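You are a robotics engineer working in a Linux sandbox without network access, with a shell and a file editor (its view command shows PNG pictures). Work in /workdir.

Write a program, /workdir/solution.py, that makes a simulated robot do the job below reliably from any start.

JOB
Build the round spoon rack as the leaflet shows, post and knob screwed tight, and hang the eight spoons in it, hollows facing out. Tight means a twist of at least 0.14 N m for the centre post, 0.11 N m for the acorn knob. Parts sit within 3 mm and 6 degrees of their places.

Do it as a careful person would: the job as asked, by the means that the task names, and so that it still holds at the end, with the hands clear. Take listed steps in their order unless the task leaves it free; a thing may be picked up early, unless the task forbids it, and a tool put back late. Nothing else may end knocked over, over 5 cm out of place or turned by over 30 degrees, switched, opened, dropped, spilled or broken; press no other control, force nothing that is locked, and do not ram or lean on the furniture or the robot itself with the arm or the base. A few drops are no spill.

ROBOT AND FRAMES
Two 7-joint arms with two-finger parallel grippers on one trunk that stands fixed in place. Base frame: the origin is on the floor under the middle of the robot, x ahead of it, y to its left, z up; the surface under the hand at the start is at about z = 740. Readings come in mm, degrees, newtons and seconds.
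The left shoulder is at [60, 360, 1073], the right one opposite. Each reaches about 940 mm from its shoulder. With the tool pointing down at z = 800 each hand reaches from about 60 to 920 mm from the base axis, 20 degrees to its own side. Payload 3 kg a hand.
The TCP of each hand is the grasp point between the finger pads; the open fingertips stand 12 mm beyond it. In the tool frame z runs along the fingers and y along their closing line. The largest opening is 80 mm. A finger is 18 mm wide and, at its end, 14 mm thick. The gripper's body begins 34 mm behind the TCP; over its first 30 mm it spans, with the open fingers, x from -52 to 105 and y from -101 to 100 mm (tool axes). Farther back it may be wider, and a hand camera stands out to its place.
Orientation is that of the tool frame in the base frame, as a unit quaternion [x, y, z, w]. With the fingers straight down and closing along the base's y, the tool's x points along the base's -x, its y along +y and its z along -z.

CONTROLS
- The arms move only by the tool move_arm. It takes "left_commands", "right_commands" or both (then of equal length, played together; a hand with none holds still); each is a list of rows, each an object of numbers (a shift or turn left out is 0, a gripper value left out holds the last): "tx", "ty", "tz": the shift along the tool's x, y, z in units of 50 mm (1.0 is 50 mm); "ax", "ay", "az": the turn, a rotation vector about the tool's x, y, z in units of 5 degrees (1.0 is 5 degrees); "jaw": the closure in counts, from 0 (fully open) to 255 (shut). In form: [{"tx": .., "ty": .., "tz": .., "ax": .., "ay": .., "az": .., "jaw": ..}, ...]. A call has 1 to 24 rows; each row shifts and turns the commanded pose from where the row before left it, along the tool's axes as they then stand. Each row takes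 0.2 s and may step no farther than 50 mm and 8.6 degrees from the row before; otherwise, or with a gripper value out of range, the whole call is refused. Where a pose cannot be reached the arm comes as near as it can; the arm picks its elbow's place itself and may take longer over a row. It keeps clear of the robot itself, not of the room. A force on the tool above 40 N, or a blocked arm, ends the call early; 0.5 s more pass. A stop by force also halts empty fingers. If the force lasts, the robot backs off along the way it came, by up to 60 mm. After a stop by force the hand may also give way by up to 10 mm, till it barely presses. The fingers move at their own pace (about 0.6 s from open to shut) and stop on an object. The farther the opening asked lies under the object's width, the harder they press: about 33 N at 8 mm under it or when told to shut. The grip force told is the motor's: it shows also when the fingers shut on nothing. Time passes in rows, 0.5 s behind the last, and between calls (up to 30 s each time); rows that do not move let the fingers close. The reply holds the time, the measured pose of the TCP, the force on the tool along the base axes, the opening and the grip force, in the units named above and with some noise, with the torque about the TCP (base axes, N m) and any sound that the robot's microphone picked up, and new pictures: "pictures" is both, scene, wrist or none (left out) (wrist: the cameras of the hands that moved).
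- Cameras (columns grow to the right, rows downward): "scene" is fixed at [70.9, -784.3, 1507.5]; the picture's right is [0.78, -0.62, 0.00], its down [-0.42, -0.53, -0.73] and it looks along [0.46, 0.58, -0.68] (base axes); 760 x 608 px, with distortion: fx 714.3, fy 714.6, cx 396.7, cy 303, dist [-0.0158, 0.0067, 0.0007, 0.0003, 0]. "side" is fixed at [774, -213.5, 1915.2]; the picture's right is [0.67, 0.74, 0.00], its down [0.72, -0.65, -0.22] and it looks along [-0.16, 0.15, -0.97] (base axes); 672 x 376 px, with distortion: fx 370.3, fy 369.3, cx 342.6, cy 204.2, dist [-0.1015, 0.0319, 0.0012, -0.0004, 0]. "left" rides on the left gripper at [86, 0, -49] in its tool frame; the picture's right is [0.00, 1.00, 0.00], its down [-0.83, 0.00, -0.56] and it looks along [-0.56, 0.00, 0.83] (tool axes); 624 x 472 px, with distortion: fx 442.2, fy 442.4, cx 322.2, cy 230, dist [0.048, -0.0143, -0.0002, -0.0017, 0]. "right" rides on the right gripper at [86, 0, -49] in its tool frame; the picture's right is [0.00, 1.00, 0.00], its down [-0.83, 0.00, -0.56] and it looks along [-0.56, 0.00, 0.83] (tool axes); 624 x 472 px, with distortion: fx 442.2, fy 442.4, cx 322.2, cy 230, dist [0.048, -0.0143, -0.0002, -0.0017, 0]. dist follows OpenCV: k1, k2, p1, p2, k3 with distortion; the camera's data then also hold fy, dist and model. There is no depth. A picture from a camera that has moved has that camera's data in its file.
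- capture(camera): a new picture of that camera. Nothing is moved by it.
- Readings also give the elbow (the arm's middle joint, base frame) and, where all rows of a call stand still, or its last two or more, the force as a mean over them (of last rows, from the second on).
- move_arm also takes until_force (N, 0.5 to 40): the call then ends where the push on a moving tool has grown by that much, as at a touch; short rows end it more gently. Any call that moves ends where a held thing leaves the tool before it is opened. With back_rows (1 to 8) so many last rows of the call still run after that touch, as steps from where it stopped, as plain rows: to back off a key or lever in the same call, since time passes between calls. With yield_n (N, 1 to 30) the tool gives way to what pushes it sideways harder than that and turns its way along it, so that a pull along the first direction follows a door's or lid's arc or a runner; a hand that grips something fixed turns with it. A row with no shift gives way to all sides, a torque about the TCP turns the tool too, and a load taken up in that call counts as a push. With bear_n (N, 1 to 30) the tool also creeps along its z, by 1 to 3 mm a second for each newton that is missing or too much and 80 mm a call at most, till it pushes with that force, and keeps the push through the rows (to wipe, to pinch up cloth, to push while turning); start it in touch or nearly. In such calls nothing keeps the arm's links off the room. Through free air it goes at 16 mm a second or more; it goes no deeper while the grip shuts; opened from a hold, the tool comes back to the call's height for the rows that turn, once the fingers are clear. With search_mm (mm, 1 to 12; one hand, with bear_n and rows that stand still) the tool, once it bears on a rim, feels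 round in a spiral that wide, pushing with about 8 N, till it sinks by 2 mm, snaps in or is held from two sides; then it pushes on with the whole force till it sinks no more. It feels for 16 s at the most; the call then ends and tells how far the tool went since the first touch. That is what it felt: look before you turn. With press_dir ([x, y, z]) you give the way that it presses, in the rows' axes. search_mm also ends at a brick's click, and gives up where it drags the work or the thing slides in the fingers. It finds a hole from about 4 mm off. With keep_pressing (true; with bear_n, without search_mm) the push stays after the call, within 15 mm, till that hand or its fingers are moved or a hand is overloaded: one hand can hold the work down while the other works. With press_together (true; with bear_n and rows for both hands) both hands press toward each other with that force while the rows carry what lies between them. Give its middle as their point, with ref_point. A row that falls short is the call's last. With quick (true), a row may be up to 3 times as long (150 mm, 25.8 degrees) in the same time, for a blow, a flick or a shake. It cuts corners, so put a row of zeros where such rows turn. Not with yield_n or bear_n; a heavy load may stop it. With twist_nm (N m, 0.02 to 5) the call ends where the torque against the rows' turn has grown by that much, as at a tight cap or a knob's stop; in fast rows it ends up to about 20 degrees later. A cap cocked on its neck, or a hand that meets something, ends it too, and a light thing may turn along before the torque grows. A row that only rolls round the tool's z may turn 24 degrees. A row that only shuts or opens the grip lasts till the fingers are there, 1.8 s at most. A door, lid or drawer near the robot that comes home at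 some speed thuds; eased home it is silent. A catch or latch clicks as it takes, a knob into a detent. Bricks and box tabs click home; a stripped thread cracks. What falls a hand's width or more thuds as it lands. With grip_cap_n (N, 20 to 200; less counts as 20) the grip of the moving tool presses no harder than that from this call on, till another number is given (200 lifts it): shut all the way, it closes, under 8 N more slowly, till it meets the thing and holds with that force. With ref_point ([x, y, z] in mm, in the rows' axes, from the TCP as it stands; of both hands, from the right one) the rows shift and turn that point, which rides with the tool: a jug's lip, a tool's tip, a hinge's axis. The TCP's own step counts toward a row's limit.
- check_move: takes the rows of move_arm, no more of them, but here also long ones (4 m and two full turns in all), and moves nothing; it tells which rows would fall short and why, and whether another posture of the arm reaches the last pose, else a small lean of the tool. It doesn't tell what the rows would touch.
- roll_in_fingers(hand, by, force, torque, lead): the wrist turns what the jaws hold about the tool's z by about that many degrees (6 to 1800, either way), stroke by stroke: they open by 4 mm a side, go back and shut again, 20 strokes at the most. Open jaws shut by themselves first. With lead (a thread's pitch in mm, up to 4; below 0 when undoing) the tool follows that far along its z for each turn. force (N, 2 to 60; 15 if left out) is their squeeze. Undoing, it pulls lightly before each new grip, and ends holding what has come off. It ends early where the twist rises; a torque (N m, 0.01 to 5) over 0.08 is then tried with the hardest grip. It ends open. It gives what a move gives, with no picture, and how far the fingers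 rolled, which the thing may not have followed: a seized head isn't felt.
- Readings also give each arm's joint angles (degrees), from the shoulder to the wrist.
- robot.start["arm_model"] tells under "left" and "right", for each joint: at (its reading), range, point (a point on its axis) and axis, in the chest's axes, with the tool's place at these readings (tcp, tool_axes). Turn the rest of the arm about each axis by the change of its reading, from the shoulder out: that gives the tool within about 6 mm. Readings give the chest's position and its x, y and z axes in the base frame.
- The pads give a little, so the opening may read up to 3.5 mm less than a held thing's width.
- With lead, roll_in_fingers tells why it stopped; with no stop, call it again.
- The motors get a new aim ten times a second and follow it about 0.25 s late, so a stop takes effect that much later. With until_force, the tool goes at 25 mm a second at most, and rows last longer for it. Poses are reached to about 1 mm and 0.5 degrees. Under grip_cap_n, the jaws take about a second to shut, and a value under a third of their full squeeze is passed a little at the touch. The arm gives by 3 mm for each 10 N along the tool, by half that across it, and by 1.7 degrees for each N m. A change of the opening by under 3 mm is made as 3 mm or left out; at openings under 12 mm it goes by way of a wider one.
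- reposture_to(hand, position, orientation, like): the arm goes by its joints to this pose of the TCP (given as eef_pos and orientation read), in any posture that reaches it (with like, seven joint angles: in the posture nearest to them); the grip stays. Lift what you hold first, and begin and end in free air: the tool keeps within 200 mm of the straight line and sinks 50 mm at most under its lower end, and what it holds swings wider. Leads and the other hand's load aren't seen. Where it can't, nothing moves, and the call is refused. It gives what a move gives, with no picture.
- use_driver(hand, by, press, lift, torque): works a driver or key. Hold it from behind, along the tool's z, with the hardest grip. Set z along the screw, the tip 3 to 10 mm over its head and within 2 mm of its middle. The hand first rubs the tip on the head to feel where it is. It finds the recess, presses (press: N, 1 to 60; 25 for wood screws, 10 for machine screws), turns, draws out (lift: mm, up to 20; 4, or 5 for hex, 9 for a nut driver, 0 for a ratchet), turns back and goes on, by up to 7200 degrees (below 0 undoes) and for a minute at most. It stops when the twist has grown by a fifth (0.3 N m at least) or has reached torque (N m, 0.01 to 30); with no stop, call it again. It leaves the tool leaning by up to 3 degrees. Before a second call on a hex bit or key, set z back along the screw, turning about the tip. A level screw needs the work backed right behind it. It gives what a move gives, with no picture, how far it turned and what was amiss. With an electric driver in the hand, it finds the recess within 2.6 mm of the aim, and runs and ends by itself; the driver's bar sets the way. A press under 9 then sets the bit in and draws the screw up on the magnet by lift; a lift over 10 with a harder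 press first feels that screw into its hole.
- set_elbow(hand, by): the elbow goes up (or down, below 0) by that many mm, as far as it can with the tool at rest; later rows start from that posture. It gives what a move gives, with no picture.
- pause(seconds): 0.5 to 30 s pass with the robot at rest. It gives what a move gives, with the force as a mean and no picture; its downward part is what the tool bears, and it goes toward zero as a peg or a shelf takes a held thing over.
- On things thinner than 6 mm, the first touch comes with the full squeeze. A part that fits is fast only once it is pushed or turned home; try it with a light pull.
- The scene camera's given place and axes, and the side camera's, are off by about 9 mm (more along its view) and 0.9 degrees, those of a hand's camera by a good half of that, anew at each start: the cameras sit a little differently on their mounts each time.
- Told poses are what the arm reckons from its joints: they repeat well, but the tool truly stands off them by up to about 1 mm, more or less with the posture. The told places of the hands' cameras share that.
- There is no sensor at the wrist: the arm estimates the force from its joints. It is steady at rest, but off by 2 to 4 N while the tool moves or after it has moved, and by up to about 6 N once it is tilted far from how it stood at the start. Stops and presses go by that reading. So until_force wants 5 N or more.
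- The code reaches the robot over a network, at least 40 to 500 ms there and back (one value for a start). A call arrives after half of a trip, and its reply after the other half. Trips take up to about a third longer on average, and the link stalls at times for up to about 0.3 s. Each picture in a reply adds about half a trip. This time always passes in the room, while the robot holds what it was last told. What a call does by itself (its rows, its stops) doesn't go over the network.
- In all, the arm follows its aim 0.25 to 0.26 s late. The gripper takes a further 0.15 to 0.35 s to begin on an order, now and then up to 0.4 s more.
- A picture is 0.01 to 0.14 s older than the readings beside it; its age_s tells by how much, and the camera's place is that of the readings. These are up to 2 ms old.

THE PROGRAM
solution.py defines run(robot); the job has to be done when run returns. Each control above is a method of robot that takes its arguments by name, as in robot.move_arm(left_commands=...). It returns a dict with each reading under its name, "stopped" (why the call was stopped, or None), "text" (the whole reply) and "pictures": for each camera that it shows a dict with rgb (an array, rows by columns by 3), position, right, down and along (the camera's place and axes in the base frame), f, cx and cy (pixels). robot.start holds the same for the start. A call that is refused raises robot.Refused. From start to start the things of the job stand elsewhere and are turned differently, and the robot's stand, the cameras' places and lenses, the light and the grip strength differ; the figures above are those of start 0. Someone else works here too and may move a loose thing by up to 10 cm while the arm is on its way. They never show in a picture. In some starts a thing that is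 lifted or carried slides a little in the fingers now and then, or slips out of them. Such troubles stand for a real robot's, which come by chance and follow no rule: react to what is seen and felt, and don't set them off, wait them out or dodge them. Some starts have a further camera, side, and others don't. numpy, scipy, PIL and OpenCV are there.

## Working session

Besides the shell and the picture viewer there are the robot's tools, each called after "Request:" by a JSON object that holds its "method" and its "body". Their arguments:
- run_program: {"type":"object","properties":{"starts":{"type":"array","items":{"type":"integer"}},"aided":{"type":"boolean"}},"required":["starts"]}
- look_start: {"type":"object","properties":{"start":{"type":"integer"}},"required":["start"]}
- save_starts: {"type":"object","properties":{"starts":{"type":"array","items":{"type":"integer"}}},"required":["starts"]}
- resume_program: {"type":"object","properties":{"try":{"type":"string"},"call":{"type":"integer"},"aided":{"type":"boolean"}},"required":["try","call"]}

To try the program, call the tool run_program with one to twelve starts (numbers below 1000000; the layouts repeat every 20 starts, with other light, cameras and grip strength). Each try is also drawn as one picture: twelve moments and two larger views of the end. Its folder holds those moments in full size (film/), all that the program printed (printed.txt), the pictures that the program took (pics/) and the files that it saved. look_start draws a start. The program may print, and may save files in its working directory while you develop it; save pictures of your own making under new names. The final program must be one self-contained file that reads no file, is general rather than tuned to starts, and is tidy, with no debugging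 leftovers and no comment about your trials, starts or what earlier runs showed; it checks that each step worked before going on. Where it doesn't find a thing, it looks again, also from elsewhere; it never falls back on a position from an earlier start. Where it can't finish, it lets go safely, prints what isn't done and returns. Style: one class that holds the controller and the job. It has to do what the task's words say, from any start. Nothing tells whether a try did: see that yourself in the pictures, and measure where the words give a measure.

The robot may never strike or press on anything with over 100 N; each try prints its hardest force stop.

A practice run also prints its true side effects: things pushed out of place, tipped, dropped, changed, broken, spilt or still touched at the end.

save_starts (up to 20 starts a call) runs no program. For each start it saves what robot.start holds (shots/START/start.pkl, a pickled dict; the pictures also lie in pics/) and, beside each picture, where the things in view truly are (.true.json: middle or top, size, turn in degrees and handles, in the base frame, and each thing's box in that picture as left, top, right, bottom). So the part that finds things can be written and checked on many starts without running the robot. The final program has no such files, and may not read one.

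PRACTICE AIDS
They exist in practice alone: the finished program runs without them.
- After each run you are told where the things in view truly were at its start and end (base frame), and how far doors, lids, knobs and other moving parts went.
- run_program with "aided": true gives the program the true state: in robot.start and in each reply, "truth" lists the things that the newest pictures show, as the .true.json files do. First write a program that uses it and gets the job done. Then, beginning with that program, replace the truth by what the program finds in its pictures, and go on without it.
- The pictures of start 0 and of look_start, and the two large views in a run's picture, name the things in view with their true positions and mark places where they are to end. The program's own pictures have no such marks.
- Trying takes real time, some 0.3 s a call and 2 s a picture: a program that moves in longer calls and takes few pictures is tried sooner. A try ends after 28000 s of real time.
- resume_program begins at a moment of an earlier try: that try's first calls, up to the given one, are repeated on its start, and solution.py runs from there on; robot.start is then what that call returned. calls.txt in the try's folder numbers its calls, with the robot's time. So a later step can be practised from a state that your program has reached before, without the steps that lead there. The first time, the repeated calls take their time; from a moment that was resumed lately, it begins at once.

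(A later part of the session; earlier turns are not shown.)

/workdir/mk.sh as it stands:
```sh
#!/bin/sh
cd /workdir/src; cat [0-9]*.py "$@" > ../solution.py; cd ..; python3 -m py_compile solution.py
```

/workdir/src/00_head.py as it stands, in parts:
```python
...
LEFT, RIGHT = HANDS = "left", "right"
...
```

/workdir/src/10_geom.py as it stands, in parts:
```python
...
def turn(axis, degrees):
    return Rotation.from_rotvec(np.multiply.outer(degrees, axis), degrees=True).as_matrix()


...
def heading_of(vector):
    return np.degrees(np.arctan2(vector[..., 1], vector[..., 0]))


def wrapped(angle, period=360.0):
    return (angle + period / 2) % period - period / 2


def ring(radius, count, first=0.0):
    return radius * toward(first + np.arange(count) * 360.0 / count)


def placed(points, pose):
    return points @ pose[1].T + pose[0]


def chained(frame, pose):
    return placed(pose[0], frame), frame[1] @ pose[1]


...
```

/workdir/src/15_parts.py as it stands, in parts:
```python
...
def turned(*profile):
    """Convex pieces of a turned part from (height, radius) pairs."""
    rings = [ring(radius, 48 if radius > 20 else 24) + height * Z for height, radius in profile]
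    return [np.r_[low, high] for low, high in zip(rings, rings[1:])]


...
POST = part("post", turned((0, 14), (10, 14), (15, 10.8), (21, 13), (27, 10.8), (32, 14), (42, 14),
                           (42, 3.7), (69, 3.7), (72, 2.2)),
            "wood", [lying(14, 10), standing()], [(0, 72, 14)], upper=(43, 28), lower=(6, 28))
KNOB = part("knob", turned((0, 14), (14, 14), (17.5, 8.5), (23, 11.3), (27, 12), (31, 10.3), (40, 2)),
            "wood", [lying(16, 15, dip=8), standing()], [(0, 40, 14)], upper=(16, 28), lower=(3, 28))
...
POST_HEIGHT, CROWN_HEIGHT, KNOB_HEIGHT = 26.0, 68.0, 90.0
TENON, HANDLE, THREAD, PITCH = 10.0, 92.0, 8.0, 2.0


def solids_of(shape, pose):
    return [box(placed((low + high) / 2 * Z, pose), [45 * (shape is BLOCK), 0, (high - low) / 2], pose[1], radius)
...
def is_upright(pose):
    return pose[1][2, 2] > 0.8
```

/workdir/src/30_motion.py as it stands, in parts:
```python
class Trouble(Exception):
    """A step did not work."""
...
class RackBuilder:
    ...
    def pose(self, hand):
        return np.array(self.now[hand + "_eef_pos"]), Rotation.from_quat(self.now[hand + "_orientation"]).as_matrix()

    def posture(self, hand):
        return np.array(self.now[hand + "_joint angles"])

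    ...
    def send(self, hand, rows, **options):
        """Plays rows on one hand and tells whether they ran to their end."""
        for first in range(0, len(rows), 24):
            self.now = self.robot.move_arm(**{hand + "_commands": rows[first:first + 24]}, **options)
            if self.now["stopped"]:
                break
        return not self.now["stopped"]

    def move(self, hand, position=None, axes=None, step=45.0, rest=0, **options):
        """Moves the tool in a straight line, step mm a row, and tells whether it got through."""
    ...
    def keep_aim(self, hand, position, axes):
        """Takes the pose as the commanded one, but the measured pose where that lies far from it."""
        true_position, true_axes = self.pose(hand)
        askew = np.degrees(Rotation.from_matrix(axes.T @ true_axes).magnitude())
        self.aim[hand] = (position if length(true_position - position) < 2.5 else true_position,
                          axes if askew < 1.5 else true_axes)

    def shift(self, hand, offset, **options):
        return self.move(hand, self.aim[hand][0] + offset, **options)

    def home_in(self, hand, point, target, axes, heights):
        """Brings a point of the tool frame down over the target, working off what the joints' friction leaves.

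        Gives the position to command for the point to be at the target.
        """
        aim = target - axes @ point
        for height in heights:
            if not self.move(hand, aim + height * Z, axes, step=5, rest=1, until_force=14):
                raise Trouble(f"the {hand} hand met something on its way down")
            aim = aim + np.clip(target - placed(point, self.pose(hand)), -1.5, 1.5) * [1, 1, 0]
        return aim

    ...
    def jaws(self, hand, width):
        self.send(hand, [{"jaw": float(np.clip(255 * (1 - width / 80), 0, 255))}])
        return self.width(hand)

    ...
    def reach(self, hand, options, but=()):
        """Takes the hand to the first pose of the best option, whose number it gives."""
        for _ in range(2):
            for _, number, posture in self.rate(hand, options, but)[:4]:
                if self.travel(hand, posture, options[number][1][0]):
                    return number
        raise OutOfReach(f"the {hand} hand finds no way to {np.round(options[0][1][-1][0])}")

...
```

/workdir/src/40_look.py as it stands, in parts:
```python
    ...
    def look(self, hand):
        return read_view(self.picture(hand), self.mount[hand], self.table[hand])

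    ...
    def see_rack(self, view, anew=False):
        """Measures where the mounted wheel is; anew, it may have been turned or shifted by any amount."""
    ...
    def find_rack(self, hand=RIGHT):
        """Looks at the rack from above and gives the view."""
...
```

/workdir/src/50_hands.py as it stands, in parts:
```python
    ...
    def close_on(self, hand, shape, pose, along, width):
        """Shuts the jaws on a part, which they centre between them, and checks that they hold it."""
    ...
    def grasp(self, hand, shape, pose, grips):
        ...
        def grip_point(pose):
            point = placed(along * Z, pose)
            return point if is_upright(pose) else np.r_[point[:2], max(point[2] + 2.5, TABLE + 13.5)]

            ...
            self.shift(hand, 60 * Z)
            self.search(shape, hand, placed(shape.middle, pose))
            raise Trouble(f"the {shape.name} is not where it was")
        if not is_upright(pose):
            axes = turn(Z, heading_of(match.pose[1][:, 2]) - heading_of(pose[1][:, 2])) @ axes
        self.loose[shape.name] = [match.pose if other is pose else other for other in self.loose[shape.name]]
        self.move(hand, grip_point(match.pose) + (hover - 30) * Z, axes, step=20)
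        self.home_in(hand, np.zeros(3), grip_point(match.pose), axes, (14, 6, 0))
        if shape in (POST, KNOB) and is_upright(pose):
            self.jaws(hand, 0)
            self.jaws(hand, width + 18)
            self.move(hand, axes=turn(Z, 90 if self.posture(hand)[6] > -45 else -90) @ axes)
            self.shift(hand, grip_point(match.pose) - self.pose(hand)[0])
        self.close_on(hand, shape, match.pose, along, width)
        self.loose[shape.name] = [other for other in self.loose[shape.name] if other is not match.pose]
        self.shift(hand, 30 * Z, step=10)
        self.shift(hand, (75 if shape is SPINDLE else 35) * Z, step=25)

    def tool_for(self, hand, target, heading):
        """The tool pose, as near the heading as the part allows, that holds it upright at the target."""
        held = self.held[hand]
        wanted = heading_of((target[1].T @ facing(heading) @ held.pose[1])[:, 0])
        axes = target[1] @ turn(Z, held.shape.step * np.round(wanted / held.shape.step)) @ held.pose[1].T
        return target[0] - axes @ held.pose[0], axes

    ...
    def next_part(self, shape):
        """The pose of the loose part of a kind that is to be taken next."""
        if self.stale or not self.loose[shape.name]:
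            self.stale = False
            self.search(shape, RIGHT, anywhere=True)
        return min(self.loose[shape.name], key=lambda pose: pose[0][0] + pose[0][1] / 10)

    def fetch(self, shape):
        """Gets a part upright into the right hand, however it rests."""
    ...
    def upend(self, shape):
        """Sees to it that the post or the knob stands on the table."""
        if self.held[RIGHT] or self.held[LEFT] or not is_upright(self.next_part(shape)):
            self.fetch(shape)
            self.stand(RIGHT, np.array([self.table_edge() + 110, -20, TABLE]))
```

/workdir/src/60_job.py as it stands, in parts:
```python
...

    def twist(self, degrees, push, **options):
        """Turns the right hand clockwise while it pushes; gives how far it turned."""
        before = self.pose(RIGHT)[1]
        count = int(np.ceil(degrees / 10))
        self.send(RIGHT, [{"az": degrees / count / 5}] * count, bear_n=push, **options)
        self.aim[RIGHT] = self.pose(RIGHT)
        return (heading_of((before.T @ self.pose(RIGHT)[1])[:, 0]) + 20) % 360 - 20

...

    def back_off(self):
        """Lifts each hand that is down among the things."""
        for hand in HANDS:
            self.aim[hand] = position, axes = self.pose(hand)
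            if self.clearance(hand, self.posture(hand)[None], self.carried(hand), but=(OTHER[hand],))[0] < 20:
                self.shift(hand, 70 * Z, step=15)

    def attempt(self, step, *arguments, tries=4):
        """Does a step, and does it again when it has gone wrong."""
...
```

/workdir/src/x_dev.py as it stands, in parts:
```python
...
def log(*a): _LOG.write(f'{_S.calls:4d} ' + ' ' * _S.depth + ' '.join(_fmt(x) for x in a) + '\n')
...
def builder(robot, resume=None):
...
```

```bash
cd /workdir && cat runs/027_start0/log.txt | cut -c1-220
```

```text
 104 > attempt mount_wheel
 104  > mount_wheel
 104   > search foot right
 105    . repo r [617.1, -58.1, 911.7] F[-2.0, 1.9, 0.6] Tz0.02 w44.5 q[22, 28, 3, 102, 14, 56, 53] t171.6   
 106    . repo r [716.0, -130.7, 1011.9] F[-4.1, 1.6, 0.0] Tz-0.17 w44.5 q[9, 37, 3, 76, 31, 81, 62] t173.2   
 108   . repo r [691.7, -95.0, 955.3] F[0.1, 0.6, 1.5] Tz0.19 w44.5 q[20, 30, 3, 93, -2, 57, 24] t175.2   
 109   > fetch wheel
 109    > grasp right wheel ([702.6, -311.5, 740.0],<x39.1 z[0.0, 0.0, 57.3]>) ((1.67,<x30.0 z[0.0, 0.0, -57.3]>),(1.33,<x60.0 z[0.0, 0.0, -57.3]>),(1.00,<x90.0 z[0.0, 0.0, -57.3]>),(0.67,<x120.0 z[0.0, 0.0, -57.3]>),(0.
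 110     . move r [691.7, -95.0, 955.3] F[0.1, 0.2, 1.5] Tz0.18 w54.4 q[20, 30, 3, 93, -2, 57, 24] t176.7   
 111     . repo r [708.8, -209.8, 919.0] F[-1.9, 3.1, 0.7] Tz0.24 w54.4 q[12, 30, 1, 100, 0, 51, 13] t177.9   
 112     . repo r [702.4, -310.7, 807.1] F[-0.9, 6.2, 1.7] Tz0.03 w54.4 q[5, 38, 0, 105, 1, 37, 4] t179.1   
 114     . move r [703.4, -312.1, 777.1] F[-1.1, 3.3, 0.6] Tz0.1 w54.4 q[5, 42, 0, 104, 1, 34, 4] t180.8   
 114     > home_in right [0.0, 0.0, 0.0] [703.2, -312.1, 766.0] <x180.0 z[0.0, 0.0, -57.3]> (14,6,0)
 115      . move r [703.5, -312.0, 779.6] F[-1.6, 3.5, 0.3] Tz0.04 w54.4 q[5, 41, 0, 104, 1, 35, 4] t181.8 {'until_force': 14}  
 116      . move r [703.3, -311.9, 772.0] F[-0.2, 3.0, 2.3] Tz0.12 w54.4 q[5, 42, 0, 104, 1, 34, 4] t183.1 {'until_force': 14}  
 117      . move r [702.9, -312.1, 765.7] F[-1.4, 1.7, 1.9] Tz0.14 w54.4 q[5, 43, 0, 103, 1, 34, 4] t184.3 {'until_force': 14}  
 117     < home_in = [703.2, -312.3, 766.0]
 117     > close_on right wheel ([703.2, -312.1, 740.0],<x39.1 z[0.0, 0.0, 57.3]>) 26 36
 118      . move r [702.7, -312.1, 765.7] F[-2.0, 1.7, 3.2] Tz0.27 w35.5 q[5, 43, 0, 104, 1, 34, 4] t185.7   
 119     . move r [703.2, -312.6, 796.1] F[-0.6, 0.9, -2.3] Tz0.25 w35.5 q[5, 39, 0, 105, 1, 36, 4] t187.0   
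 120     . move r [703.3, -312.0, 830.6] F[-1.7, 1.1, -3.4] Tz0.09 w35.5 q[5, 35, 0, 105, 0, 39, 4] t188.0   
 120   > come_over right ([691.8, -94.7, 865.0],<x0.0 z[0.0, 0.0, 57.3]>) ((0,0)) ((0,[0.0, 0.0, 69.0]))
 121    . repo r [742.0, -297.4, 965.6] F[-1.8, 3.5, -2.0] Tz0.08 w35.5 q[6, 30, 0, 92, 0, 58, 5] t189.4   
 122    . repo r [692.5, -95.5, 959.8] F[-1.9, 2.6, -1.0] Tz0.09 w35.5 q[20, 30, 4, 93, -2, 57, 24] t191.4   
 122   < come_over = 0
 123   > see_load right view123
 123   < see_load = {pose=([692.0, -95.7, 934.9],<x39.0 z[0.1, -0.3, 57.3]>) marks=8 outline=0.00 worth=0.80}
 123   > insert right ([691.8, -94.7, 865.0],<x0.0 z[0.0, 0.0, 57.3]>) 0 34.00 8
 123    > home_in right [0.5, -0.2, 24.9] [691.8, -94.7, 899.0] <x-179.9 z[0.1, -0.2, -57.3]> (12,7,3)
 124     . move r [692.4, -93.8, 936.0] F[-1.1, 0.9, -0.6] Tz0.07 w35.5 q[20, 32, 4, 93, -2, 55, 24] t194.7 {'until_force': 14}  
 125     . move r [692.1, -94.5, 930.3] F[-2.0, 1.5, -0.5] Tz0.18 w35.5 q[20, 32, 4, 94, -2, 54, 24] t195.9 {'until_force': 14}  
 126     . move r [692.1, -94.4, 926.5] F[-1.3, 2.2, 0.6] Tz0.13 w35.5 q[20, 33, 4, 94, -2, 54, 24] t197.0 {'until_force': 14}  
 126    < home_in = [692.6, -95.1, 923.9]
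 126    > lower right [692.6, -95.1, 889.9] 8
 127     . move r [692.2, -94.2, 890.8] F[-0.8, 1.6, -0.5] Tz0.03 w35.5 q[20, 36, 4, 94, -3, 50, 24] t199.6 {'until_force': 8} STOP stopped in row 9 (right hand): the force on the tool changed by as much as was asked; th
 127    < lower = 0.85
 127   < insert = 0.85
 127   > let_go right 70 spare=20
 128    . move r [692.3, -94.2, 890.9] F[-1.0, 1.8, 1.9] Tz0.04 w55.7 q[20, 36, 4, 94, -3, 50, 24] t200.7   
 129    . move r [692.0, -94.8, 960.8] F[-1.8, 2.3, -1.9] Tz0.13 w55.7 q[20, 30, 4, 93, -2, 57, 24] t202.3   
 129 > attempt screw_on post 26.00
 129  > screw_on post 26.00
 129   > upend post
 129   > fetch post
 129    > grasp right post ([572.0, -408.0, 740.0],<x180.0 z[-0.0, -0.0, 57.3]>) ((1.67,<x30.0 z[0.0, 0.0, -57.3]>),(1.33,<x60.0 z[0.0, 0.0, -57.3]>),(1.00,<x90.0 z[0.0, 0.0, -57.3]>),(0.67,<x120.0 z[0.0, 0.0, -57.3]>),(
 130     . move r [692.1, -94.8, 960.7] F[-1.9, 2.3, -1.9] Tz0.12 w45.6 q[20, 30, 4, 93, -2, 57, 24] t203.6   
 131     . repo r [571.8, -408.4, 867.2] F[0.2, 3.3, 1.3] Tz0.06 w45.6 q[-2, 14, -3, 135, 2, 31, -7] t205.8   
 133     . move r [573.4, -407.8, 836.6] F[0.2, 1.4, 0.7] Tz0.17 w45.6 q[-2, 18, -3, 134, 2, 27, -7] t207.2   
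 133     > home_in right [0.0, 0.0, 0.0] [573.4, -407.8, 783.0] <x180.0 z[0.0, 0.0, -57.3]> (14,6,0)
 134      . move r [573.7, -407.8, 797.8] F[-1.5, 2.9, 2.0] Tz0.08 w45.6 q[-3, 24, -2, 133, 3, 22, -8] t209.7 {'until_force': 14}  
 135      . move r [573.8, -407.7, 788.7] F[0.1, 2.5, 1.5] Tz-0.02 w45.6 q[-3, 26, -2, 133, 3, 21, -8] t210.9 {'until_force': 14}  
 136      . move r [573.0, -408.2, 782.9] F[-0.8, 1.2, 0.5] Tz-0.02 w45.6 q[-3, 26, -2, 133, 3, 21, -8] t212.2 {'until_force': 14}  
 136     < home_in = [573.3, -407.6, 783.0]
 137     . move r [573.1, -408.2, 783.0] F[-0.8, 1.2, 0.6] Tz-0.01 w25.8 q[-3, 26, -2, 133, 3, 21, -8] t213.7   
 138     . move r [573.1, -408.2, 783.0] F[-0.9, 1.1, 0.5] Tz-0.02 w45.8 q[-3, 26, -2, 133, 3, 21, -8] t215.3   
 139     . move r [572.5, -408.1, 783.5] F[-0.8, 1.8, 1.7] Tz0.0 w45.8 q[-23, 27, 15, 132, -18, 22, -82] t218.4   
 140     . move r [573.7, -407.7, 782.7] F[-2.2, 2.7, 1.7] Tz0.05 w45.8 q[-23, 28, 15, 132, -18, 22, -82] t219.2   
 140     > close_on right post ([573.4, -407.8, 740.0],<x180.0 z[-0.0, -0.0, 57.3]>) 43 28
 141      . move r [573.6, -407.7, 782.7] F[-2.0, 2.4, 1.6] Tz0.05 w25.8 q[-23, 28, 15, 132, -18, 22, -82] t220.9   
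 142     . move r [573.6, -408.2, 812.4] F[-0.6, 3.4, -1.1] Tz0.12 w25.8 q[-25, 23, 17, 133, -16, 25, -84] t222.2   
 143     . move r [573.3, -408.0, 847.0] F[-1.1, 2.1, 0.0] Tz-0.05 w25.8 q[-26, 18, 20, 134, -12, 30, -87] t223.2   
 144   > see_load right view144
 144   < see_load = {pose=([573.3, -408.5, 806.6],<x179.0 z[-0.1, -1.0, 57.3]>) marks=0 outline=0.75 worth=0.75}
 145   . repo r [709.4, -251.2, 967.7] F[-1.5, 3.1, -1.7] Tz0.12 w25.8 q[-8, 26, 20, 100, -11, 55, -130] t225.6   
 146   . repo r [690.8, -92.7, 976.6] F[-0.9, 1.6, 0.1] Tz0.01 w25.8 q[5, 30, 22, 92, -13, 59, -134] t227.0   
 147   > see_rack view147
 147   < see_rack = True
 147   > see_load right view147
 147   < see_load = {pose=([690.7, -94.0, 938.4],<x-104.3 z[6.8, -1.9, 56.9]>) marks=0 outline=0.25 worth=0.25}
 147   > home_in right [0.6, -0.0, 40.4] [693.0, -93.9, 899.0] <x-14.9 z[0.9, -0.4, -57.3]> (12,7,3)
 148    . move r [691.4, -93.3, 951.1] F[-0.9, 2.8, 1.6] Tz0.08 w25.8 q[5, 32, 21, 93, -14, 57, -134] t229.8 {'until_force': 14}  
 149    . move r [692.4, -93.1, 946.4] F[-0.6, 4.4, 1.5] Tz0.23 w25.8 q[6, 33, 21, 93, -14, 56, -134] t231.1 {'until_force': 14}  
 150    . move r [691.8, -94.3, 942.5] F[-2.9, 2.1, 2.1] Tz0.22 w25.8 q[5, 33, 21, 94, -14, 56, -134] t232.1 {'until_force': 14}  
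 150   < home_in = [691.8, -93.4, 939.4]
 151   . move r [691.8, -94.6, 942.4] F[-4.5, 1.2, 5.2] Tz0.17 w25.8 q[5, 33, 21, 94, -14, 55, -134] t233.6 {'bear_n': 6}  
 151   > twist 220 6
 152    . move r [692.3, -94.8, 940.9] F[-1.9, 1.6, 5.9] Tz0.28 w25.8 q[35, 32, -14, 94, 8, 55, 73] t238.6 {'bear_n': 6}  
 152   < twist = 219.86
 152   top 942.40 939.36 1.50
 153   . move r [692.2, -94.8, 940.7] F[-2.6, 3.8, 0.7] Tz0.3 w37.8 q[35, 32, -14, 94, 8, 55, 73] t240.1   
 154   . move r [691.5, -92.5, 937.7] F[-1.5, 3.0, 1.1] Tz0.03 w37.8 q[77, 83, -92, 89, 83, 92, 119] t243.1   
 155   . move r [691.9, -93.0, 938.0] F[0.9, 3.3, -0.4] Tz0.01 w25.4 q[77, 83, -92, 89, 83, 92, 119] t244.4   
 155   > twist 220 10 twist_nm=0.17
 156    . move r [691.9, -93.0, 938.0] F[0.7, 3.5, -0.6] Tz0.01 w25.4 q[77, 83, -92, 89, 83, 92, 119] t245.2 {'bear_n': 10, 'twist_nm': 0.17}  
 156   < twist = 0.10
 156   stroke 0.10 219.96 4.40
 157   . move r [691.3, -92.6, 937.8] F[-1.6, 5.1, -1.1] Tz0.12 w37.4 q[77, 83, -92, 89, 83, 92, 119] t246.5   
 158   . move r [691.2, -92.2, 937.4] F[-0.6, 1.1, 0.5] Tz0.02 w37.4 q[76, 91, -100, 89, 92, 99, 119] t247.3   
 159   . move r [691.6, -92.6, 937.0] F[0.8, 0.1, 1.1] Tz0.08 w25.4 q[76, 91, -100, 88, 92, 99, 119] t248.5   
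 159   > twist 220 10 twist_nm=0.17
 160    . move r [691.6, -92.6, 937.0] F[0.9, 0.0, 1.3] Tz0.09 w25.4 q[76, 91, -100, 88, 92, 99, 119] t249.4 {'bear_n': 10, 'twist_nm': 0.17}  
 160   < twist = -0.00
 160   stroke -0.00 219.96 5.40
 161   . move r [690.8, -91.9, 937.1] F[-2.0, 1.0, 0.9] Tz0.09 w37.4 q[76, 91, -100, 89, 92, 99, 119] t250.6   
 162   . move r [690.9, -91.9, 937.1] F[-2.0, 1.3, 1.2] Tz0.1 w37.4 q[76, 91, -100, 89, 92, 99, 119] t251.4   
 163   . move r [691.6, -92.7, 937.3] F[0.0, 1.0, -0.1] Tz0.06 w25.4 q[76, 91, -100, 89, 92, 99, 119] t252.5   
 163   > twist 220 10 twist_nm=0.17
 164    . move r [691.6, -92.7, 937.3] F[-0.1, 0.9, -0.1] Tz0.06 w25.4 q[76, 91, -100, 89, 92, 99, 119] t253.3 {'bear_n': 10, 'twist_nm': 0.17}  
 164   < twist = -0.00
 164   stroke -0.00 219.96 5.10
 165   . move r [690.8, -92.0, 937.2] F[-1.8, 1.5, -0.8] Tz-0.04 w37.4 q[76, 91, -100, 89, 92, 99, 118] t254.4   
 166   . move r [690.9, -92.1, 937.1] F[-2.0, 1.5, -0.8] Tz-0.04 w37.4 q[76, 91, -100, 89, 92, 99, 118] t255.2   
 167   . move r [691.6, -93.0, 937.5] F[-0.4, -1.3, -0.2] Tz-0.01 w25.4 q[76, 91, -100, 89, 92, 99, 119] t256.4   
 167   > twist 220 10 twist_nm=0.17
 168    . move r [691.6, -93.0, 937.5] F[-0.2, -1.5, 0.0] Tz-0.02 w25.4 q[76, 91, -100, 89, 92, 99, 119] t257.3 {'bear_n': 10, 'twist_nm': 0.17}  
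 168   < twist = 0.00
 168   stroke 0.00 219.96 4.90
 169   . move r [690.7, -92.3, 937.5] F[-2.7, 1.3, -0.1] Tz0.13 w37.4 q[76, 91, -100, 89, 92, 99, 118] t258.3   
 170   . move r [690.8, -92.3, 937.5] F[-2.3, 1.5, -0.4] Tz0.13 w37.4 q[76, 91, -100, 89, 92, 99, 118] t259.1   
 171   . move r [691.3, -93.1, 937.5] F[-0.1, 0.9, -0.1] Tz0.14 w25.4 q[76, 91, -100, 89, 92, 99, 118] t260.4   
 171   > twist 220 10 twist_nm=0.17
 172    . move r [691.3, -93.1, 937.5] F[-0.1, 1.1, 0.0] Tz0.14 w25.4 q[76, 91, -100, 89, 92, 99, 118] t261.2 {'bear_n': 10, 'twist_nm': 0.17}  
 172   < twist = -0.00
 172   stroke -0.00 219.96 4.90
 173   . move r [691.0, -92.3, 937.9] F[-1.1, 2.3, 0.4] Tz0.08 w37.4 q[76, 91, -100, 89, 92, 99, 119] t262.3   
 174   . move r [691.0, -92.4, 937.8] F[-1.2, 2.1, 0.4] Tz0.08 w37.4 q[76, 91, -100, 89, 92, 99, 119] t263.1   
 175   . move r [691.7, -92.8, 937.8] F[0.1, 0.8, 0.1] Tz0.03 w25.4 q[76, 91, -100, 89, 92, 99, 118] t264.3   
 175   > twist 220 10 twist_nm=0.17
 176    . move r [691.7, -92.8, 937.9] F[0.0, 0.7, -0.1] Tz0.03 w25.4 q[76, 91, -100, 89, 92, 99, 118] t265.2 {'bear_n': 10, 'twist_nm': 0.17}  
 176   < twist = 0.00
 176   stroke 0.00 219.96 4.50
 177   . move r [690.9, -92.2, 937.7] F[-1.1, 0.9, -0.1] Tz0.08 w37.4 q[76, 91, -100, 89, 92, 99, 119] t266.4   
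 178   . move r [690.9, -92.2, 937.8] F[-1.1, 0.9, 0.0] Tz0.08 w37.4 q[76, 91, -100, 89, 92, 99, 119] t267.3   
 179   . move r [691.4, -92.9, 937.5] F[0.9, 1.0, -0.4] Tz0.02 w25.4 q[76, 91, -100, 89, 92, 99, 118] t268.5   
 179   > twist 220 10 twist_nm=0.17
 180    . move r [691.4, -92.9, 937.5] F[1.0, 0.9, -0.6] Tz0.01 w25.4 q[76, 91, -100, 89, 92, 99, 118] t269.3 {'bear_n': 10, 'twist_nm': 0.17}  
 180   < twist = 0.00
 180   stroke 0.00 219.96 4.90
 181   . move r [690.6, -92.3, 937.3] F[-2.4, 2.1, 0.7] Tz-0.12 w37.4 q[76, 91, -100, 89, 92, 99, 119] t270.6   
 182   . move r [690.6, -92.3, 937.3] F[-2.3, 1.9, 0.3] Tz-0.12 w37.4 q[76, 91, -100, 89, 92, 99, 119] t271.4   
 183   . move r [691.2, -93.0, 937.4] F[-0.3, 0.3, 0.6] Tz-0.02 w25.4 q[76, 91, -100, 89, 92, 99, 118] t272.6   
 183   > twist 220 10 twist_nm=0.17
 184    . move r [691.2, -92.9, 937.4] F[-0.1, 0.3, 0.4] Tz-0.01 w25.4 q[76, 91, -100, 89, 92, 99, 118] t273.5 {'bear_n': 10, 'twist_nm': 0.17}  
 184   < twist = 0.00
 184   stroke 0.00 219.96 5.00
 185   . move r [691.0, -92.6, 937.4] F[-3.0, 1.3, 1.3] Tz0.16 w37.4 q[76, 91, -100, 89, 92, 99, 119] t274.7   
 186   . move r [691.0, -92.6, 937.5] F[-3.0, 1.6, 1.2] Tz0.15 w37.4 q[76, 91, -100, 89, 92, 99, 119] t275.6   
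 187   . move r [691.6, -93.2, 937.5] F[-0.4, 0.1, -0.4] Tz0.07 w25.4 q[76, 91, -100, 89, 92, 99, 119] t276.8   
 187   > twist 220 10 twist_nm=0.17
 188    . move r [691.6, -93.2, 937.5] F[-0.4, 0.4, -0.3] Tz0.08 w25.4 q[76, 91, -100, 89, 92, 99, 119] t277.6 {'bear_n': 10, 'twist_nm': 0.17}  
 188   < twist = -0.00
 188   stroke -0.00 219.96 4.90
 188   > twist 20 10 twist_nm=0.17
 189    . move r [691.6, -93.2, 937.5] F[-0.4, 0.3, -0.2] Tz0.08 w25.4 q[76, 91, -100, 89, 92, 99, 118] t278.5 {'bear_n': 10, 'twist_nm': 0.17}  
 189   < twist = -0.00
 189   again -0.00 4.90
 189   > twist 20 10 twist_nm=0.17
 190    . move r [691.6, -93.2, 937.5] F[-0.6, 0.4, 0.0] Tz0.08 w25.4 q[76, 91, -100, 89, 92, 99, 118] t279.3 {'bear_n': 10, 'twist_nm': 0.17}  
 190   < twist = -0.00
 190   again -0.00 4.90
 190   > twist 20 10 twist_nm=0.17
 191    . move r [691.6, -93.2, 937.5] F[-0.5, 0.1, -0.2] Tz0.08 w25.4 q[76, 91, -100, 89, 92, 99, 118] t280.2 {'bear_n': 10, 'twist_nm': 0.17}  
 191   < twist = -0.00
 191   again -0.00 4.90
 192   . move r [690.7, -92.5, 937.5] F[-3.0, 0.9, -1.2] Tz0.14 w39.4 q[76, 91, -100, 89, 92, 99, 119] t281.2   
 193   . move r [690.3, -92.0, 965.3] F[-1.2, 0.0, -1.3] Tz0.1 w39.4 q[76, 89, -101, 88, 89, 100, 119] t282.4   
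 193   > find_rack
 194    . repo r [697.5, -127.5, 949.4] F[-2.5, 2.8, 2.6] Tz0.0 w39.4 q[66, 73, -86, 82, 78, 100, 109] t284.0  STOP stopped (right hand): the force on the tool passed its limit at 54 N (the readings are from after the st
 195    . repo r [692.4, -137.8, 1026.3] F[-0.6, 1.7, 0.7] Tz0.01 w42.4 q[51, 28, -47, 99, 60, 69, 71] t286.1   
 196    > see_rack view196 anew=True
 196    < see_rack = True
 196   < find_rack = view196
 196 > attempt park left
```

```bash
cd /workdir && python3 - <<'E'
p='src/30_motion.py'; s=open(p).read()
s=s.replace('''    def home_in(self''','''    def roll(self, hand, degrees, step=20.0, **options):
        """Turns the tool about its fingers, clockwise when they point down, and gives how far it turned."""
        (position, axes), before = self.aim[hand], self.pose(hand)[1]
        count = max(1, int(np.ceil(abs(degrees) / step)))
        self.send(hand, [{"az": float(degrees) / count / 5}] * count, **options)
        self.keep_aim(hand, position, axes @ turn(Z, degrees))
        if options:
            self.aim[hand] = self.pose(hand)
        return degrees / 2 + wrapped(heading_of((before.T @ self.pose(hand)[1])[:, 0]) - degrees / 2)

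    def home_in(self''')
open(p,'w').write(s)
p='src/50_hands.py'; s=open(p).read()
s=s.replace('''        if shape in (POST, KNOB) and is_upright(pose):
            self.jaws(hand, 0)
            self.jaws(hand, width + 18)
            self.move(hand, axes=turn(Z, 90 if self.posture(hand)[6] > -45 else -90) @ axes)
            self.shift(hand, grip_point(match.pose) - self.pose(hand)[0])
        self.close_on(hand, shape, match.pose, along, width)
''','''        self.close_on(hand, shape, match.pose, along, width)
        if shape in (POST, KNOB) and is_upright(pose):
            centred, self.held[hand] = chained(self.pose(hand), self.held[hand].pose), None
            self.jaws(hand, width + 18)
            self.roll(hand, -90 if self.posture(hand)[6] > -45 else 90)
            self.close_on(hand, shape, centred, along, width)
''')
open(p,'w').write(s)
p='src/60_job.py'; s=open(p).read()
a=s.index('    def twist('); b=s.index('    def back_off')
s=s[:a]+'''    def wind_back(self, poses, rise):
        """Takes the right hand over the one of the poses from which it can best turn clockwise; gives its number."""
        return self.reach(RIGHT, [
            (0, [(place + rise * Z, axes)] + [(place, turn(Z, -swing) @ axes) for swing in np.linspace(0, FIRST_STROKE, 5)])
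            for place, axes in poses])

    def start_thread(self, shape, height):
        """Sets the post or the knob on its stud and turns it till the thread draws it down."""
        if self.held[RIGHT] or self.held[LEFT] or not is_upright(self.next_part(shape)):
            self.upend(shape)
        self.fetch(shape)
        seat, headings = (height * Z, np.eye(3)), range(-180, 180, 15)
        heading = headings[self.wind_back([self.tool_for(RIGHT, chained(self.rack, seat), h) for h in headings], 45)]
        self.check_rack(self.look(RIGHT))
        target = chained(self.rack, seat)
        point, (_, axes) = self.held[RIGHT].pose[0], self.tool_for(RIGHT, target, heading)
        for offset in TRIALS[:5]:
            self.home_in(RIGHT, point, target[0] + THREAD * Z + 1.5 * axes @ offset, axes, (14, 9, 5))
            self.send(RIGHT, [{}] * 6, bear_n=6)
            top = self.pose(RIGHT)[0][2]
            gone = self.roll(RIGHT, FIRST_STROKE, 12, bear_n=6)
            log("top", top, gone, top - self.pose(RIGHT)[0][2])
            if top - self.pose(RIGHT)[0][2] > 0.5 * PITCH * FIRST_STROKE / 360:
                self.built.append((shape, seat))
                self.held[RIGHT] = None
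                self.jaws(RIGHT, shape.upper[1] + 12)
                self.roll(RIGHT, -gone)
                return gone
            self.roll(RIGHT, -gone - 10, 12, bear_n=2)
        self.shift(RIGHT, 45 * Z, step=10)
        raise Trouble(f"the thread of the {shape.name} did not catch")

    def check_rack(self, view):
        if not self.see_rack(view):
            self.shift(RIGHT, 40 * Z)
            self.find_rack()
            raise Trouble("the rack is not where it was")

    def tighten(self, shape, height, total):
        along, width = shape.upper
        axes = self.aim[RIGHT][1]
        for _ in range(14):
            left = max(0, THREAD - total / 360 * PITCH)
            self.move(RIGHT, placed((height + left + along) * Z, self.rack), axes)
            self.jaws(RIGHT, 0)
            z = self.pose(RIGHT)[0][2]
            gone = self.roll(RIGHT, float(np.clip(1400 - total, 30, 220)), 10 if total < 1350 else 4, bear_n=10, twist_nm=0.2)
            total += gone
            before = heading_of(self.rack[1][:, 0])
            self.see_rack(self.look(RIGHT))
            log("stroke", gone, total, z - self.pose(RIGHT)[0][2], heading_of(self.rack[1][:, 0]) - before, self.now["text"][:300])
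            self.jaws(RIGHT, width + 12)
            self.roll(RIGHT, -gone)
            if total > 1500:
                break
        self.shift(RIGHT, 70 * Z, step=15)
        self.find_rack()

'''+s[b:]
open(p,'w').write(s)
p='src/15_parts.py'; s=open(p).read()
s=s.replace("TENON, HANDLE, THREAD, PITCH = 10.0, 92.0, 8.0, 2.0\n","TENON, HANDLE, THREAD, PITCH = 10.0, 92.0, 8.0, 2.0\nFIRST_STROKE = 260.0\nTRIALS = np.r_[[np.zeros(3)], ring(1, 2), ring(1, 2, 90), ring(1.4, 4, 45)]\n")
open(p,'w').write(s)
E
cat > src/x3.py <<'E'
def run(robot):
    b=builder(robot,('027_start0',129))
    g=b.attempt(b.start_thread,POST,POST_HEIGHT); b.attempt(b.tighten,POST,POST_HEIGHT,g); b.attempt(b.park,LEFT)
E
./mk.sh x_dev.py x3.py
```

```text
(no output)
```

Request:
{"method": "resume_program", "body": {"try": "027_start0", "call": 129}}

```text
start 0: the program ran to its end; ended at 371 s after 99 calls; force stops 0; side effects: none; picture: runs/028_start0/film.png
truly, at the start (base frame, mm): spoon rack foot middle [692.0, -95.0, 819.0], turned 74.0 degrees; large spoon wheel middle [703.0, -312.0, 753.0], turned -96.0 degrees; small crown wheel middle [563.0, -565.0, 751.0], turned 16.0 degrees; boxwood spindle middle [498.0, -210.0, 784.0], turned -99.0 degrees; boxwood spindle middle [491.0, -252.0, 784.0], turned -99.0 degrees; boxwood spindle middle [484.0, -293.0, 784.0], turned -99.0 degrees; boxwood spindle middle [478.0, -335.0, 784.0], turned -99.0 degrees; boxwood spindle middle [541.0, -218.0, 784.0], turned -99.0 degrees; boxwood spindle middle [535.0, -259.0, 784.0], turned -99.0 degrees; boxwood spindle middle [528.0, -300.0, 784.0], turned -99.0 degrees; boxwood spindle middle [521.0, -342.0, 784.0], turned -99.0 degrees; boxwood spoon middle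 [529.0, 280.0, 756.0], turned -81.0 degrees; boxwood spoon middle [538.0, 223.0, 756.0], turned -81.0 degrees; boxwood spoon middle [547.0, 165.0, 756.0], turned -81.0 degrees; boxwood spoon middle [555.0, 108.0, 756.0], turned -81.0 degrees; boxwood spoon middle [853.0, 296.0, 756.0], turned -127.0 degrees
truly, at the end (base frame, mm): spoon rack foot middle [692.0, -89.0, 819.0], turned 68.0 degrees; large spoon wheel middle [693.0, -88.0, 878.0], turned -101.0 degrees; small crown wheel middle [563.0, -565.0, 751.0], turned 16.0 degrees; boxwood spindle middle [503.0, -271.0, 784.0], turned -116.0 degrees; boxwood spindle middle [485.0, -309.0, 784.0], turned -116.0 degrees; boxwood spindle middle [467.0, -347.0, 784.0], turned -115.0 degrees; boxwood spindle middle [449.0, -385.0, 784.0], turned -115.0 degrees; boxwood spindle middle [542.0, -290.0, 784.0], turned -116.0 degrees; boxwood spindle middle [524.0, -328.0, 784.0], turned -115.0 degrees; boxwood spindle middle [507.0, -366.0, 784.0], turned -114.0 degrees; boxwood spindle middle [481.0, -406.0, 785.0], turned -116.0 degrees; boxwood spoon middle [529.0, 280.0, 756.0], turned -81.0 degrees; boxwood spoon middle [538.0, 223.0, 756.0], turned -81.0 degrees; boxwood spoon middle [547.0, 165.0, 756.0], turned -81.0 degrees; boxwood spoon middle [555.0, 108.0, 756.0], turned -81.0 degrees; boxwood spoon middle [853.0, 296.0, 756.0], turned -127.0 degrees
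```

```bash
cd /workdir && cat runs/028_start0/log.txt | cut -c1-190 | grep -v "see_rack\|> roll\|< roll" | grep "^ *[0-9]" | tail -n +18
```

```text
 140      . move r [572.9, -407.5, 783.4] F[-0.2, -0.4, 0.7] Tz-0.07 w25.8 q[-23, 27, 15, 132, -18, 22, -82] t220.2   
 141     . move r [573.5, -407.8, 812.6] F[-2.6, 1.6, -1.1] Tz0.15 w25.8 q[-24, 23, 17, 133, -16, 25, -84] t221.5   
 142     . move r [572.9, -408.0, 847.4] F[0.3, 1.2, 0.3] Tz0.15 w25.8 q[-26, 18, 20, 134, -12, 30, -87] t222.5   
 142   > wind_back (([691.3, -94.7, 934.4],<x0.0 z[-0.2, -0.0, -57.3]>),([691.3, -94.8, 934.4],<x15.0 z[-0.2, -0.0, -57.3]>),([691.3, -94.9, 934.4],<x30.0 z[-0.1, -0.1, -57.3]>),([691.4, -95
 143    . repo r [708.8, -246.8, 968.7] F[-1.5, 1.0, -0.8] Tz0.27 w25.8 q[-12, 27, 26, 99, -14, 57, -140] t224.9   
 144    . repo r [691.4, -96.3, 980.0] F[-0.9, 3.5, 0.4] Tz0.24 w25.8 q[-1, 32, 28, 92, -16, 61, -148] t226.9   
 144   < wind_back = 0
 145   > check_rack view145
 145   > home_in right [0.6, -0.0, 43.4] [693.0, -94.2, 899.0] <x-0.0 z[-0.2, 0.0, -57.3]> (14,9,5)
 146    . move r [692.7, -94.6, 956.1] F[-1.5, 1.5, 1.6] Tz0.17 w25.8 q[0, 34, 28, 92, -18, 59, -147] t229.9 {'until_force': 14}  
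 147    . move r [692.0, -93.9, 951.3] F[-1.5, 4.2, 0.9] Tz0.12 w25.8 q[0, 34, 28, 92, -18, 58, -147] t231.1 {'until_force': 14}  
 148    . move r [693.0, -94.4, 947.0] F[-3.0, 3.0, 1.2] Tz0.27 w25.8 q[0, 34, 28, 92, -18, 58, -147] t232.2 {'until_force': 14}  
 148   < home_in = [692.1, -94.2, 942.4]
 149   . move r [692.8, -94.3, 943.2] F[-5.7, -0.7, 5.7] Tz0.2 w25.8 q[0, 35, 28, 92, -18, 57, -147] t234.0 {'bear_n': 6}  
 150    . move r [692.7, -93.7, 941.3] F[-3.7, 1.4, 6.9] Tz0.14 w25.8 q[35, 32, -15, 93, 10, 56, 97] t239.1 {'bear_n': 6}  
 150   top 943.20 259.75 1.90
 151   . move r [692.7, -93.7, 941.2] F[-2.0, 2.3, 1.0] Tz0.15 w39.8 q[35, 32, -15, 93, 10, 56, 97] t240.7   
 152    . move r [693.3, -93.9, 938.1] F[-1.6, 4.1, 0.3] Tz0.08 w39.8 q[-2, 36, 30, 92, -20, 58, -146] t244.0   
 152  < start_thread = 259.75
 152 < attempt = 259.75
 152 > attempt tighten post 26.00 259.75
 152  > tighten post 26.00 259.75
 153   . move r [692.6, -95.0, 940.7] F[-0.1, 3.9, -0.7] Tz-0.08 w39.8 q[-2, 35, 30, 92, -20, 58, -145] t244.8   
 154   . move r [692.5, -94.1, 940.9] F[0.4, 6.5, 1.1] Tz-0.15 w25.3 q[-2, 36, 30, 92, -20, 58, -145] t246.1   
 155    . move r [692.6, -93.7, 940.8] F[-1.1, 3.8, 1.2] Tz0.01 w25.3 q[-1, 35, 29, 92, -20, 58, -141] t247.1 {'bear_n': 10, 'twist_nm': 0.2} STOP stopped in row 2 (right hand): the torque g
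 156   stroke 4.24 263.99 0.10 -1.62 time: 247.1
 157   . move r [692.6, -93.7, 940.8] F[-0.4, 2.5, 0.4] Tz-0.01 w40.3 q[-1, 35, 29, 92, -20, 58, -141] t248.7   
 158    . move r [692.7, -93.4, 941.0] F[1.3, -0.4, 0.5] Tz0.2 w40.3 q[-2, 36, 30, 92, -20, 58, -145] t249.6   
 159   . move r [693.2, -92.7, 940.8] F[-0.6, -1.3, 1.0] Tz0.15 w40.3 q[-2, 36, 30, 92, -20, 58, -145] t250.4   
 160   . move r [693.6, -93.5, 941.2] F[-3.6, -2.3, 0.1] Tz0.03 w25.4 q[-2, 36, 30, 92, -20, 58, -145] t251.6   
 161    . move r [693.4, -94.2, 940.5] F[-0.9, 1.7, 2.4] Tz0.28 w25.4 q[4, 34, 23, 93, -15, 56, -107] t253.8 {'bear_n': 10, 'twist_nm': 0.2} STOP stopped in row 5 (right hand): the torque gr
 162   stroke 40.88 304.86 0.70 0.01 time: 253.8
 163   . move r [693.4, -94.2, 940.5] F[-1.2, 2.4, 1.6] Tz0.27 w40.3 q[4, 34, 23, 93, -15, 56, -107] t255.5   
 164    . move r [693.6, -93.9, 940.7] F[-0.7, 3.4, -1.1] Tz0.07 w40.3 q[-2, 36, 30, 92, -20, 57, -145] t256.9   
 165   . move r [692.8, -93.0, 940.8] F[-1.8, 2.2, -0.3] Tz0.14 w40.3 q[-2, 36, 30, 92, -20, 58, -145] t257.7   
 166   . move r [693.1, -93.4, 940.7] F[-4.1, 0.5, 0.6] Tz0.18 w25.8 q[-2, 36, 30, 92, -20, 58, -146] t258.9   
 167    . move r [692.7, -93.0, 939.4] F[-5.8, 1.4, 9.2] Tz0.01 w25.8 q[28, 32, -6, 93, 4, 55, 60] t264.0 {'bear_n': 10, 'twist_nm': 0.2}  
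 168   stroke 219.87 524.73 1.30 -0.45 time: 264.0
 169   . move r [692.7, -93.1, 939.3] F[-2.4, 2.6, 0.6] Tz-0.01 w39.8 q[28, 32, -6, 93, 4, 55, 60] t265.9   
 170    . move r [693.7, -93.3, 934.8] F[-0.8, 1.2, 0.9] Tz0.12 w39.8 q[-3, 36, 31, 92, -22, 57, -145] t268.7   
 171   . move r [692.6, -91.3, 938.6] F[0.0, 0.7, 1.6] Tz0.15 w39.8 q[-3, 36, 31, 92, -21, 58, -144] t269.5   
 172   . move r [692.6, -92.2, 938.3] F[0.1, -1.0, 1.7] Tz0.11 w25.4 q[-3, 36, 31, 92, -21, 58, -144] t270.9   
 173    . move r [692.9, -92.5, 936.9] F[-0.7, -0.7, 10.4] Tz0.08 w25.4 q[28, 32, -6, 93, 4, 55, 61] t278.5 {'bear_n': 10, 'twist_nm': 0.2}  
 174   stroke 219.90 744.63 1.40 -0.10 time: 278.5
 175   . move r [692.8, -92.4, 936.8] F[-0.9, 2.8, 1.4] Tz0.08 w40.3 q[28, 32, -6, 93, 4, 55, 61] t280.4   
 176    . move r [692.7, -91.1, 933.6] F[-2.6, 0.4, 3.6] Tz0.13 w40.3 q[-3, 37, 32, 93, -23, 57, -144] t283.2   
 177   . move r [692.1, -92.0, 935.7] F[-1.6, 1.7, -1.2] Tz-0.01 w40.3 q[-3, 37, 32, 92, -22, 58, -144] t284.1   
 178   . move r [692.0, -92.5, 935.5] F[-2.0, 0.2, -0.9] Tz0.04 w25.9 q[-4, 37, 32, 92, -22, 58, -144] t285.3   
 179    . move r [692.9, -91.9, 934.8] F[-0.7, 0.1, 0.4] Tz0.13 w25.9 q[10, 33, 16, 93, -10, 55, -56] t288.7 {'bear_n': 10, 'twist_nm': 0.2} STOP stopped in row 10 (right hand): the torque g
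 180   stroke 95.11 839.74 0.70 -0.00 time: 288.7
 181   . move r [692.9, -91.9, 934.9] F[-0.4, 0.9, 0.3] Tz0.14 w39.8 q[10, 33, 16, 93, -10, 55, -56] t290.2   
 182    . move r [692.4, -91.5, 935.3] F[-0.1, 1.0, -0.9] Tz0.39 w39.8 q[-3, 37, 32, 92, -22, 57, -145] t291.8   
 183   . move r [693.5, -92.4, 937.5] F[-0.6, -0.3, -0.5] Tz0.17 w39.8 q[-3, 37, 32, 92, -22, 58, -144] t292.6   
 184   . move r [693.5, -92.7, 937.5] F[-1.1, -0.8, 0.0] Tz0.11 w25.8 q[-4, 37, 32, 92, -22, 58, -144] t293.9   
 185    . move r [692.2, -91.6, 936.1] F[-4.6, 2.2, 10.8] Tz0.14 w25.8 q[27, 32, -5, 93, 3, 55, 61] t300.5 {'bear_n': 10, 'twist_nm': 0.2}  
 186   stroke 220.35 1060.09 1.40 -0.45 time: 300.5
 187   . move r [692.2, -91.7, 936.0] F[-0.3, 2.2, 1.8] Tz0.13 w39.8 q[27, 32, -5, 93, 3, 55, 61] t302.6   
 188    . move r [692.9, -91.6, 931.9] F[-1.5, 1.6, 0.7] Tz-0.06 w39.8 q[-4, 37, 33, 92, -23, 57, -144] t305.7   
 189   . move r [692.7, -92.0, 935.1] F[-0.9, -0.2, -2.0] Tz-0.01 w39.8 q[-4, 37, 33, 92, -23, 58, -144] t306.5   
 190   . move r [692.6, -92.1, 935.1] F[-0.9, 0.0, -1.9] Tz0.04 w25.4 q[-4, 37, 33, 92, -23, 58, -144] t307.9   
 191    . move r [692.7, -92.1, 933.6] F[-4.8, 0.3, 10.3] Tz0.12 w25.4 q[27, 32, -5, 93, 3, 54, 61] t315.4 {'bear_n': 10, 'twist_nm': 0.2}  
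 192   stroke 220.10 1280.19 1.50 -0.01 time: 315.4
 193   . move r [692.6, -92.2, 933.5] F[-2.5, 2.2, 1.3] Tz0.14 w40.3 q[27, 32, -5, 93, 3, 54, 61] t317.5   
 194    . move r [692.9, -91.3, 931.0] F[-3.4, 2.3, 3.6] Tz0.04 w40.3 q[-4, 37, 33, 93, -23, 57, -144] t320.5   
 195   . move r [692.6, -91.4, 932.0] F[-2.2, 0.5, 1.6] Tz0.1 w40.3 q[-4, 37, 33, 92, -23, 58, -144] t321.4   
 196   . move r [692.6, -92.0, 932.4] F[-2.1, -2.0, 1.5] Tz0.1 w25.4 q[-4, 37, 33, 92, -23, 58, -144] t322.8   
 197    . move r [692.8, -91.7, 931.7] F[-4.1, -1.8, 11.2] Tz0.25 w25.4 q[12, 33, 13, 93, -8, 55, -32] t326.7 {'bear_n': 10, 'twist_nm': 0.2}  
 198   stroke 119.78 1399.98 0.70 -0.08 time: 326.7
 199   . move r [692.7, -91.8, 931.7] F[-1.2, 3.7, 2.1] Tz0.22 w39.5 q[12, 33, 13, 93, -8, 55, -32] t328.8   
 200    . move r [693.0, -90.1, 930.7] F[-5.6, 3.8, 6.7] Tz0.05 w39.5 q[-4, 38, 33, 92, -24, 57, -144] t330.6   
 201   . move r [692.9, -90.1, 930.7] F[-3.9, 3.1, 3.6] Tz0.05 w39.5 q[-4, 38, 33, 92, -24, 57, -144] t331.4   
 202   . move r [692.9, -92.1, 930.7] F[-2.8, 0.6, 4.3] Tz0.1 w25.4 q[-4, 38, 33, 92, -23, 57, -144] t332.7   
 203    . move r [692.8, -92.2, 930.5] F[-3.2, 0.0, 13.6] Tz0.15 w25.4 q[0, 36, 28, 93, -19, 56, -116] t335.3 {'bear_n': 10, 'twist_nm': 0.2}  
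 204   stroke 29.79 1429.76 0.20 0.10 time: 335.3
 205   . move r [692.8, -92.2, 930.6] F[-2.6, 2.2, 2.4] Tz0.15 w40.5 q[0, 36, 28, 93, -19, 56, -116] t337.2   
 206    . move r [693.2, -91.0, 930.7] F[-3.8, -0.5, 11.8] Tz0.04 w40.5 q[-4, 37, 33, 92, -24, 57, -143] t338.3   
 207   . move r [693.1, -91.0, 930.7] F[-2.2, 0.1, 5.0] Tz0.04 w40.5 q[-4, 37, 33, 92, -24, 57, -143] t339.1   
 208   . move r [693.5, -91.7, 930.5] F[-2.5, -1.7, 5.7] Tz0.16 w25.9 q[-4, 37, 33, 93, -24, 57, -143] t340.4   
 209    . move r [692.8, -89.4, 930.2] F[-4.0, -1.3, 8.0] Tz0.24 w25.9 q[0, 36, 28, 92, -20, 56, -115] t342.6 {'bear_n': 10, 'twist_nm': 0.2}  
 210   stroke 29.93 1459.69 0.30 -2.52 time: 342.6
 211   . move r [692.7, -89.4, 930.2] F[-0.5, 0.9, -0.9] Tz0.21 w40.0 q[0, 36, 28, 93, -20, 56, -115] t344.5   
 212    . move r [693.3, -88.5, 930.5] F[-3.2, 3.8, 8.4] Tz0.09 w40.0 q[-4, 38, 33, 92, -23, 57, -143] t345.5   
 213   . move r [693.2, -88.6, 930.5] F[-2.9, 3.8, 4.3] Tz0.07 w40.0 q[-4, 38, 33, 92, -23, 57, -143] t346.4   
 214   . move r [692.8, -89.3, 930.6] F[-2.0, 3.1, 3.8] Tz0.06 w25.4 q[-4, 38, 33, 92, -23, 57, -143] t347.6   
 215    . move r [692.8, -89.5, 930.4] F[-5.3, -1.0, 11.6] Tz-0.02 w25.4 q[0, 36, 28, 92, -19, 56, -116] t350.3 {'bear_n': 10, 'twist_nm': 0.2}  
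 216   stroke 29.67 1489.36 0.20 0.00 time: 350.3
 217   . move r [692.7, -89.5, 930.4] F[-3.0, 0.6, 0.1] Tz-0.05 w40.5 q[0, 36, 28, 92, -19, 56, -116] t352.4   
 218    . move r [693.3, -88.3, 930.3] F[-5.8, -0.2, 11.5] Tz0.13 w40.5 q[-4, 38, 33, 92, -23, 57, -143] t353.5   
 219   . move r [693.5, -88.3, 930.3] F[-2.3, 1.0, 4.7] Tz0.04 w40.5 q[-4, 38, 33, 92, -23, 57, -143] t354.4   
 220   . move r [693.8, -88.5, 930.3] F[-3.6, -1.2, 5.9] Tz0.1 w25.9 q[-4, 38, 33, 92, -23, 58, -144] t355.7   
 221    . move r [693.5, -89.1, 930.0] F[-1.1, 1.2, 11.0] Tz0.06 w25.9 q[0, 36, 28, 92, -19, 56, -116] t358.7 {'bear_n': 10, 'twist_nm': 0.2}  
 222   stroke 29.90 1519.27 0.30 -0.13 time: 358.7
 223   . move r [693.5, -89.2, 930.0] F[0.2, 3.8, 0.7] Tz0.04 w40.0 q[0, 36, 28, 92, -19, 56, -116] t360.8   
 224    . move r [694.0, -87.9, 930.5] F[-3.3, 0.8, 10.9] Tz-0.03 w40.0 q[-4, 38, 33, 92, -23, 57, -143] t361.9   
 225   . move r [693.7, -88.3, 994.3] F[-0.2, 2.9, 1.2] Tz0.09 w40.0 q[-5, 34, 35, 89, -20, 65, -145] t363.5   
 225   > find_rack
 226    . repo r [690.5, -117.3, 1032.3] F[1.4, 2.5, -2.6] Tz0.02 w40.0 q[2, 32, 19, 81, 6, 78, -39] t367.0   
 227    . repo r [714.7, -125.7, 1025.9] F[-1.0, 0.0, 0.5] Tz-0.04 w40.0 q[8, 36, 4, 75, 30, 82, 64] t370.4   
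 228   < find_rack = view228
 228 > attempt park left
```

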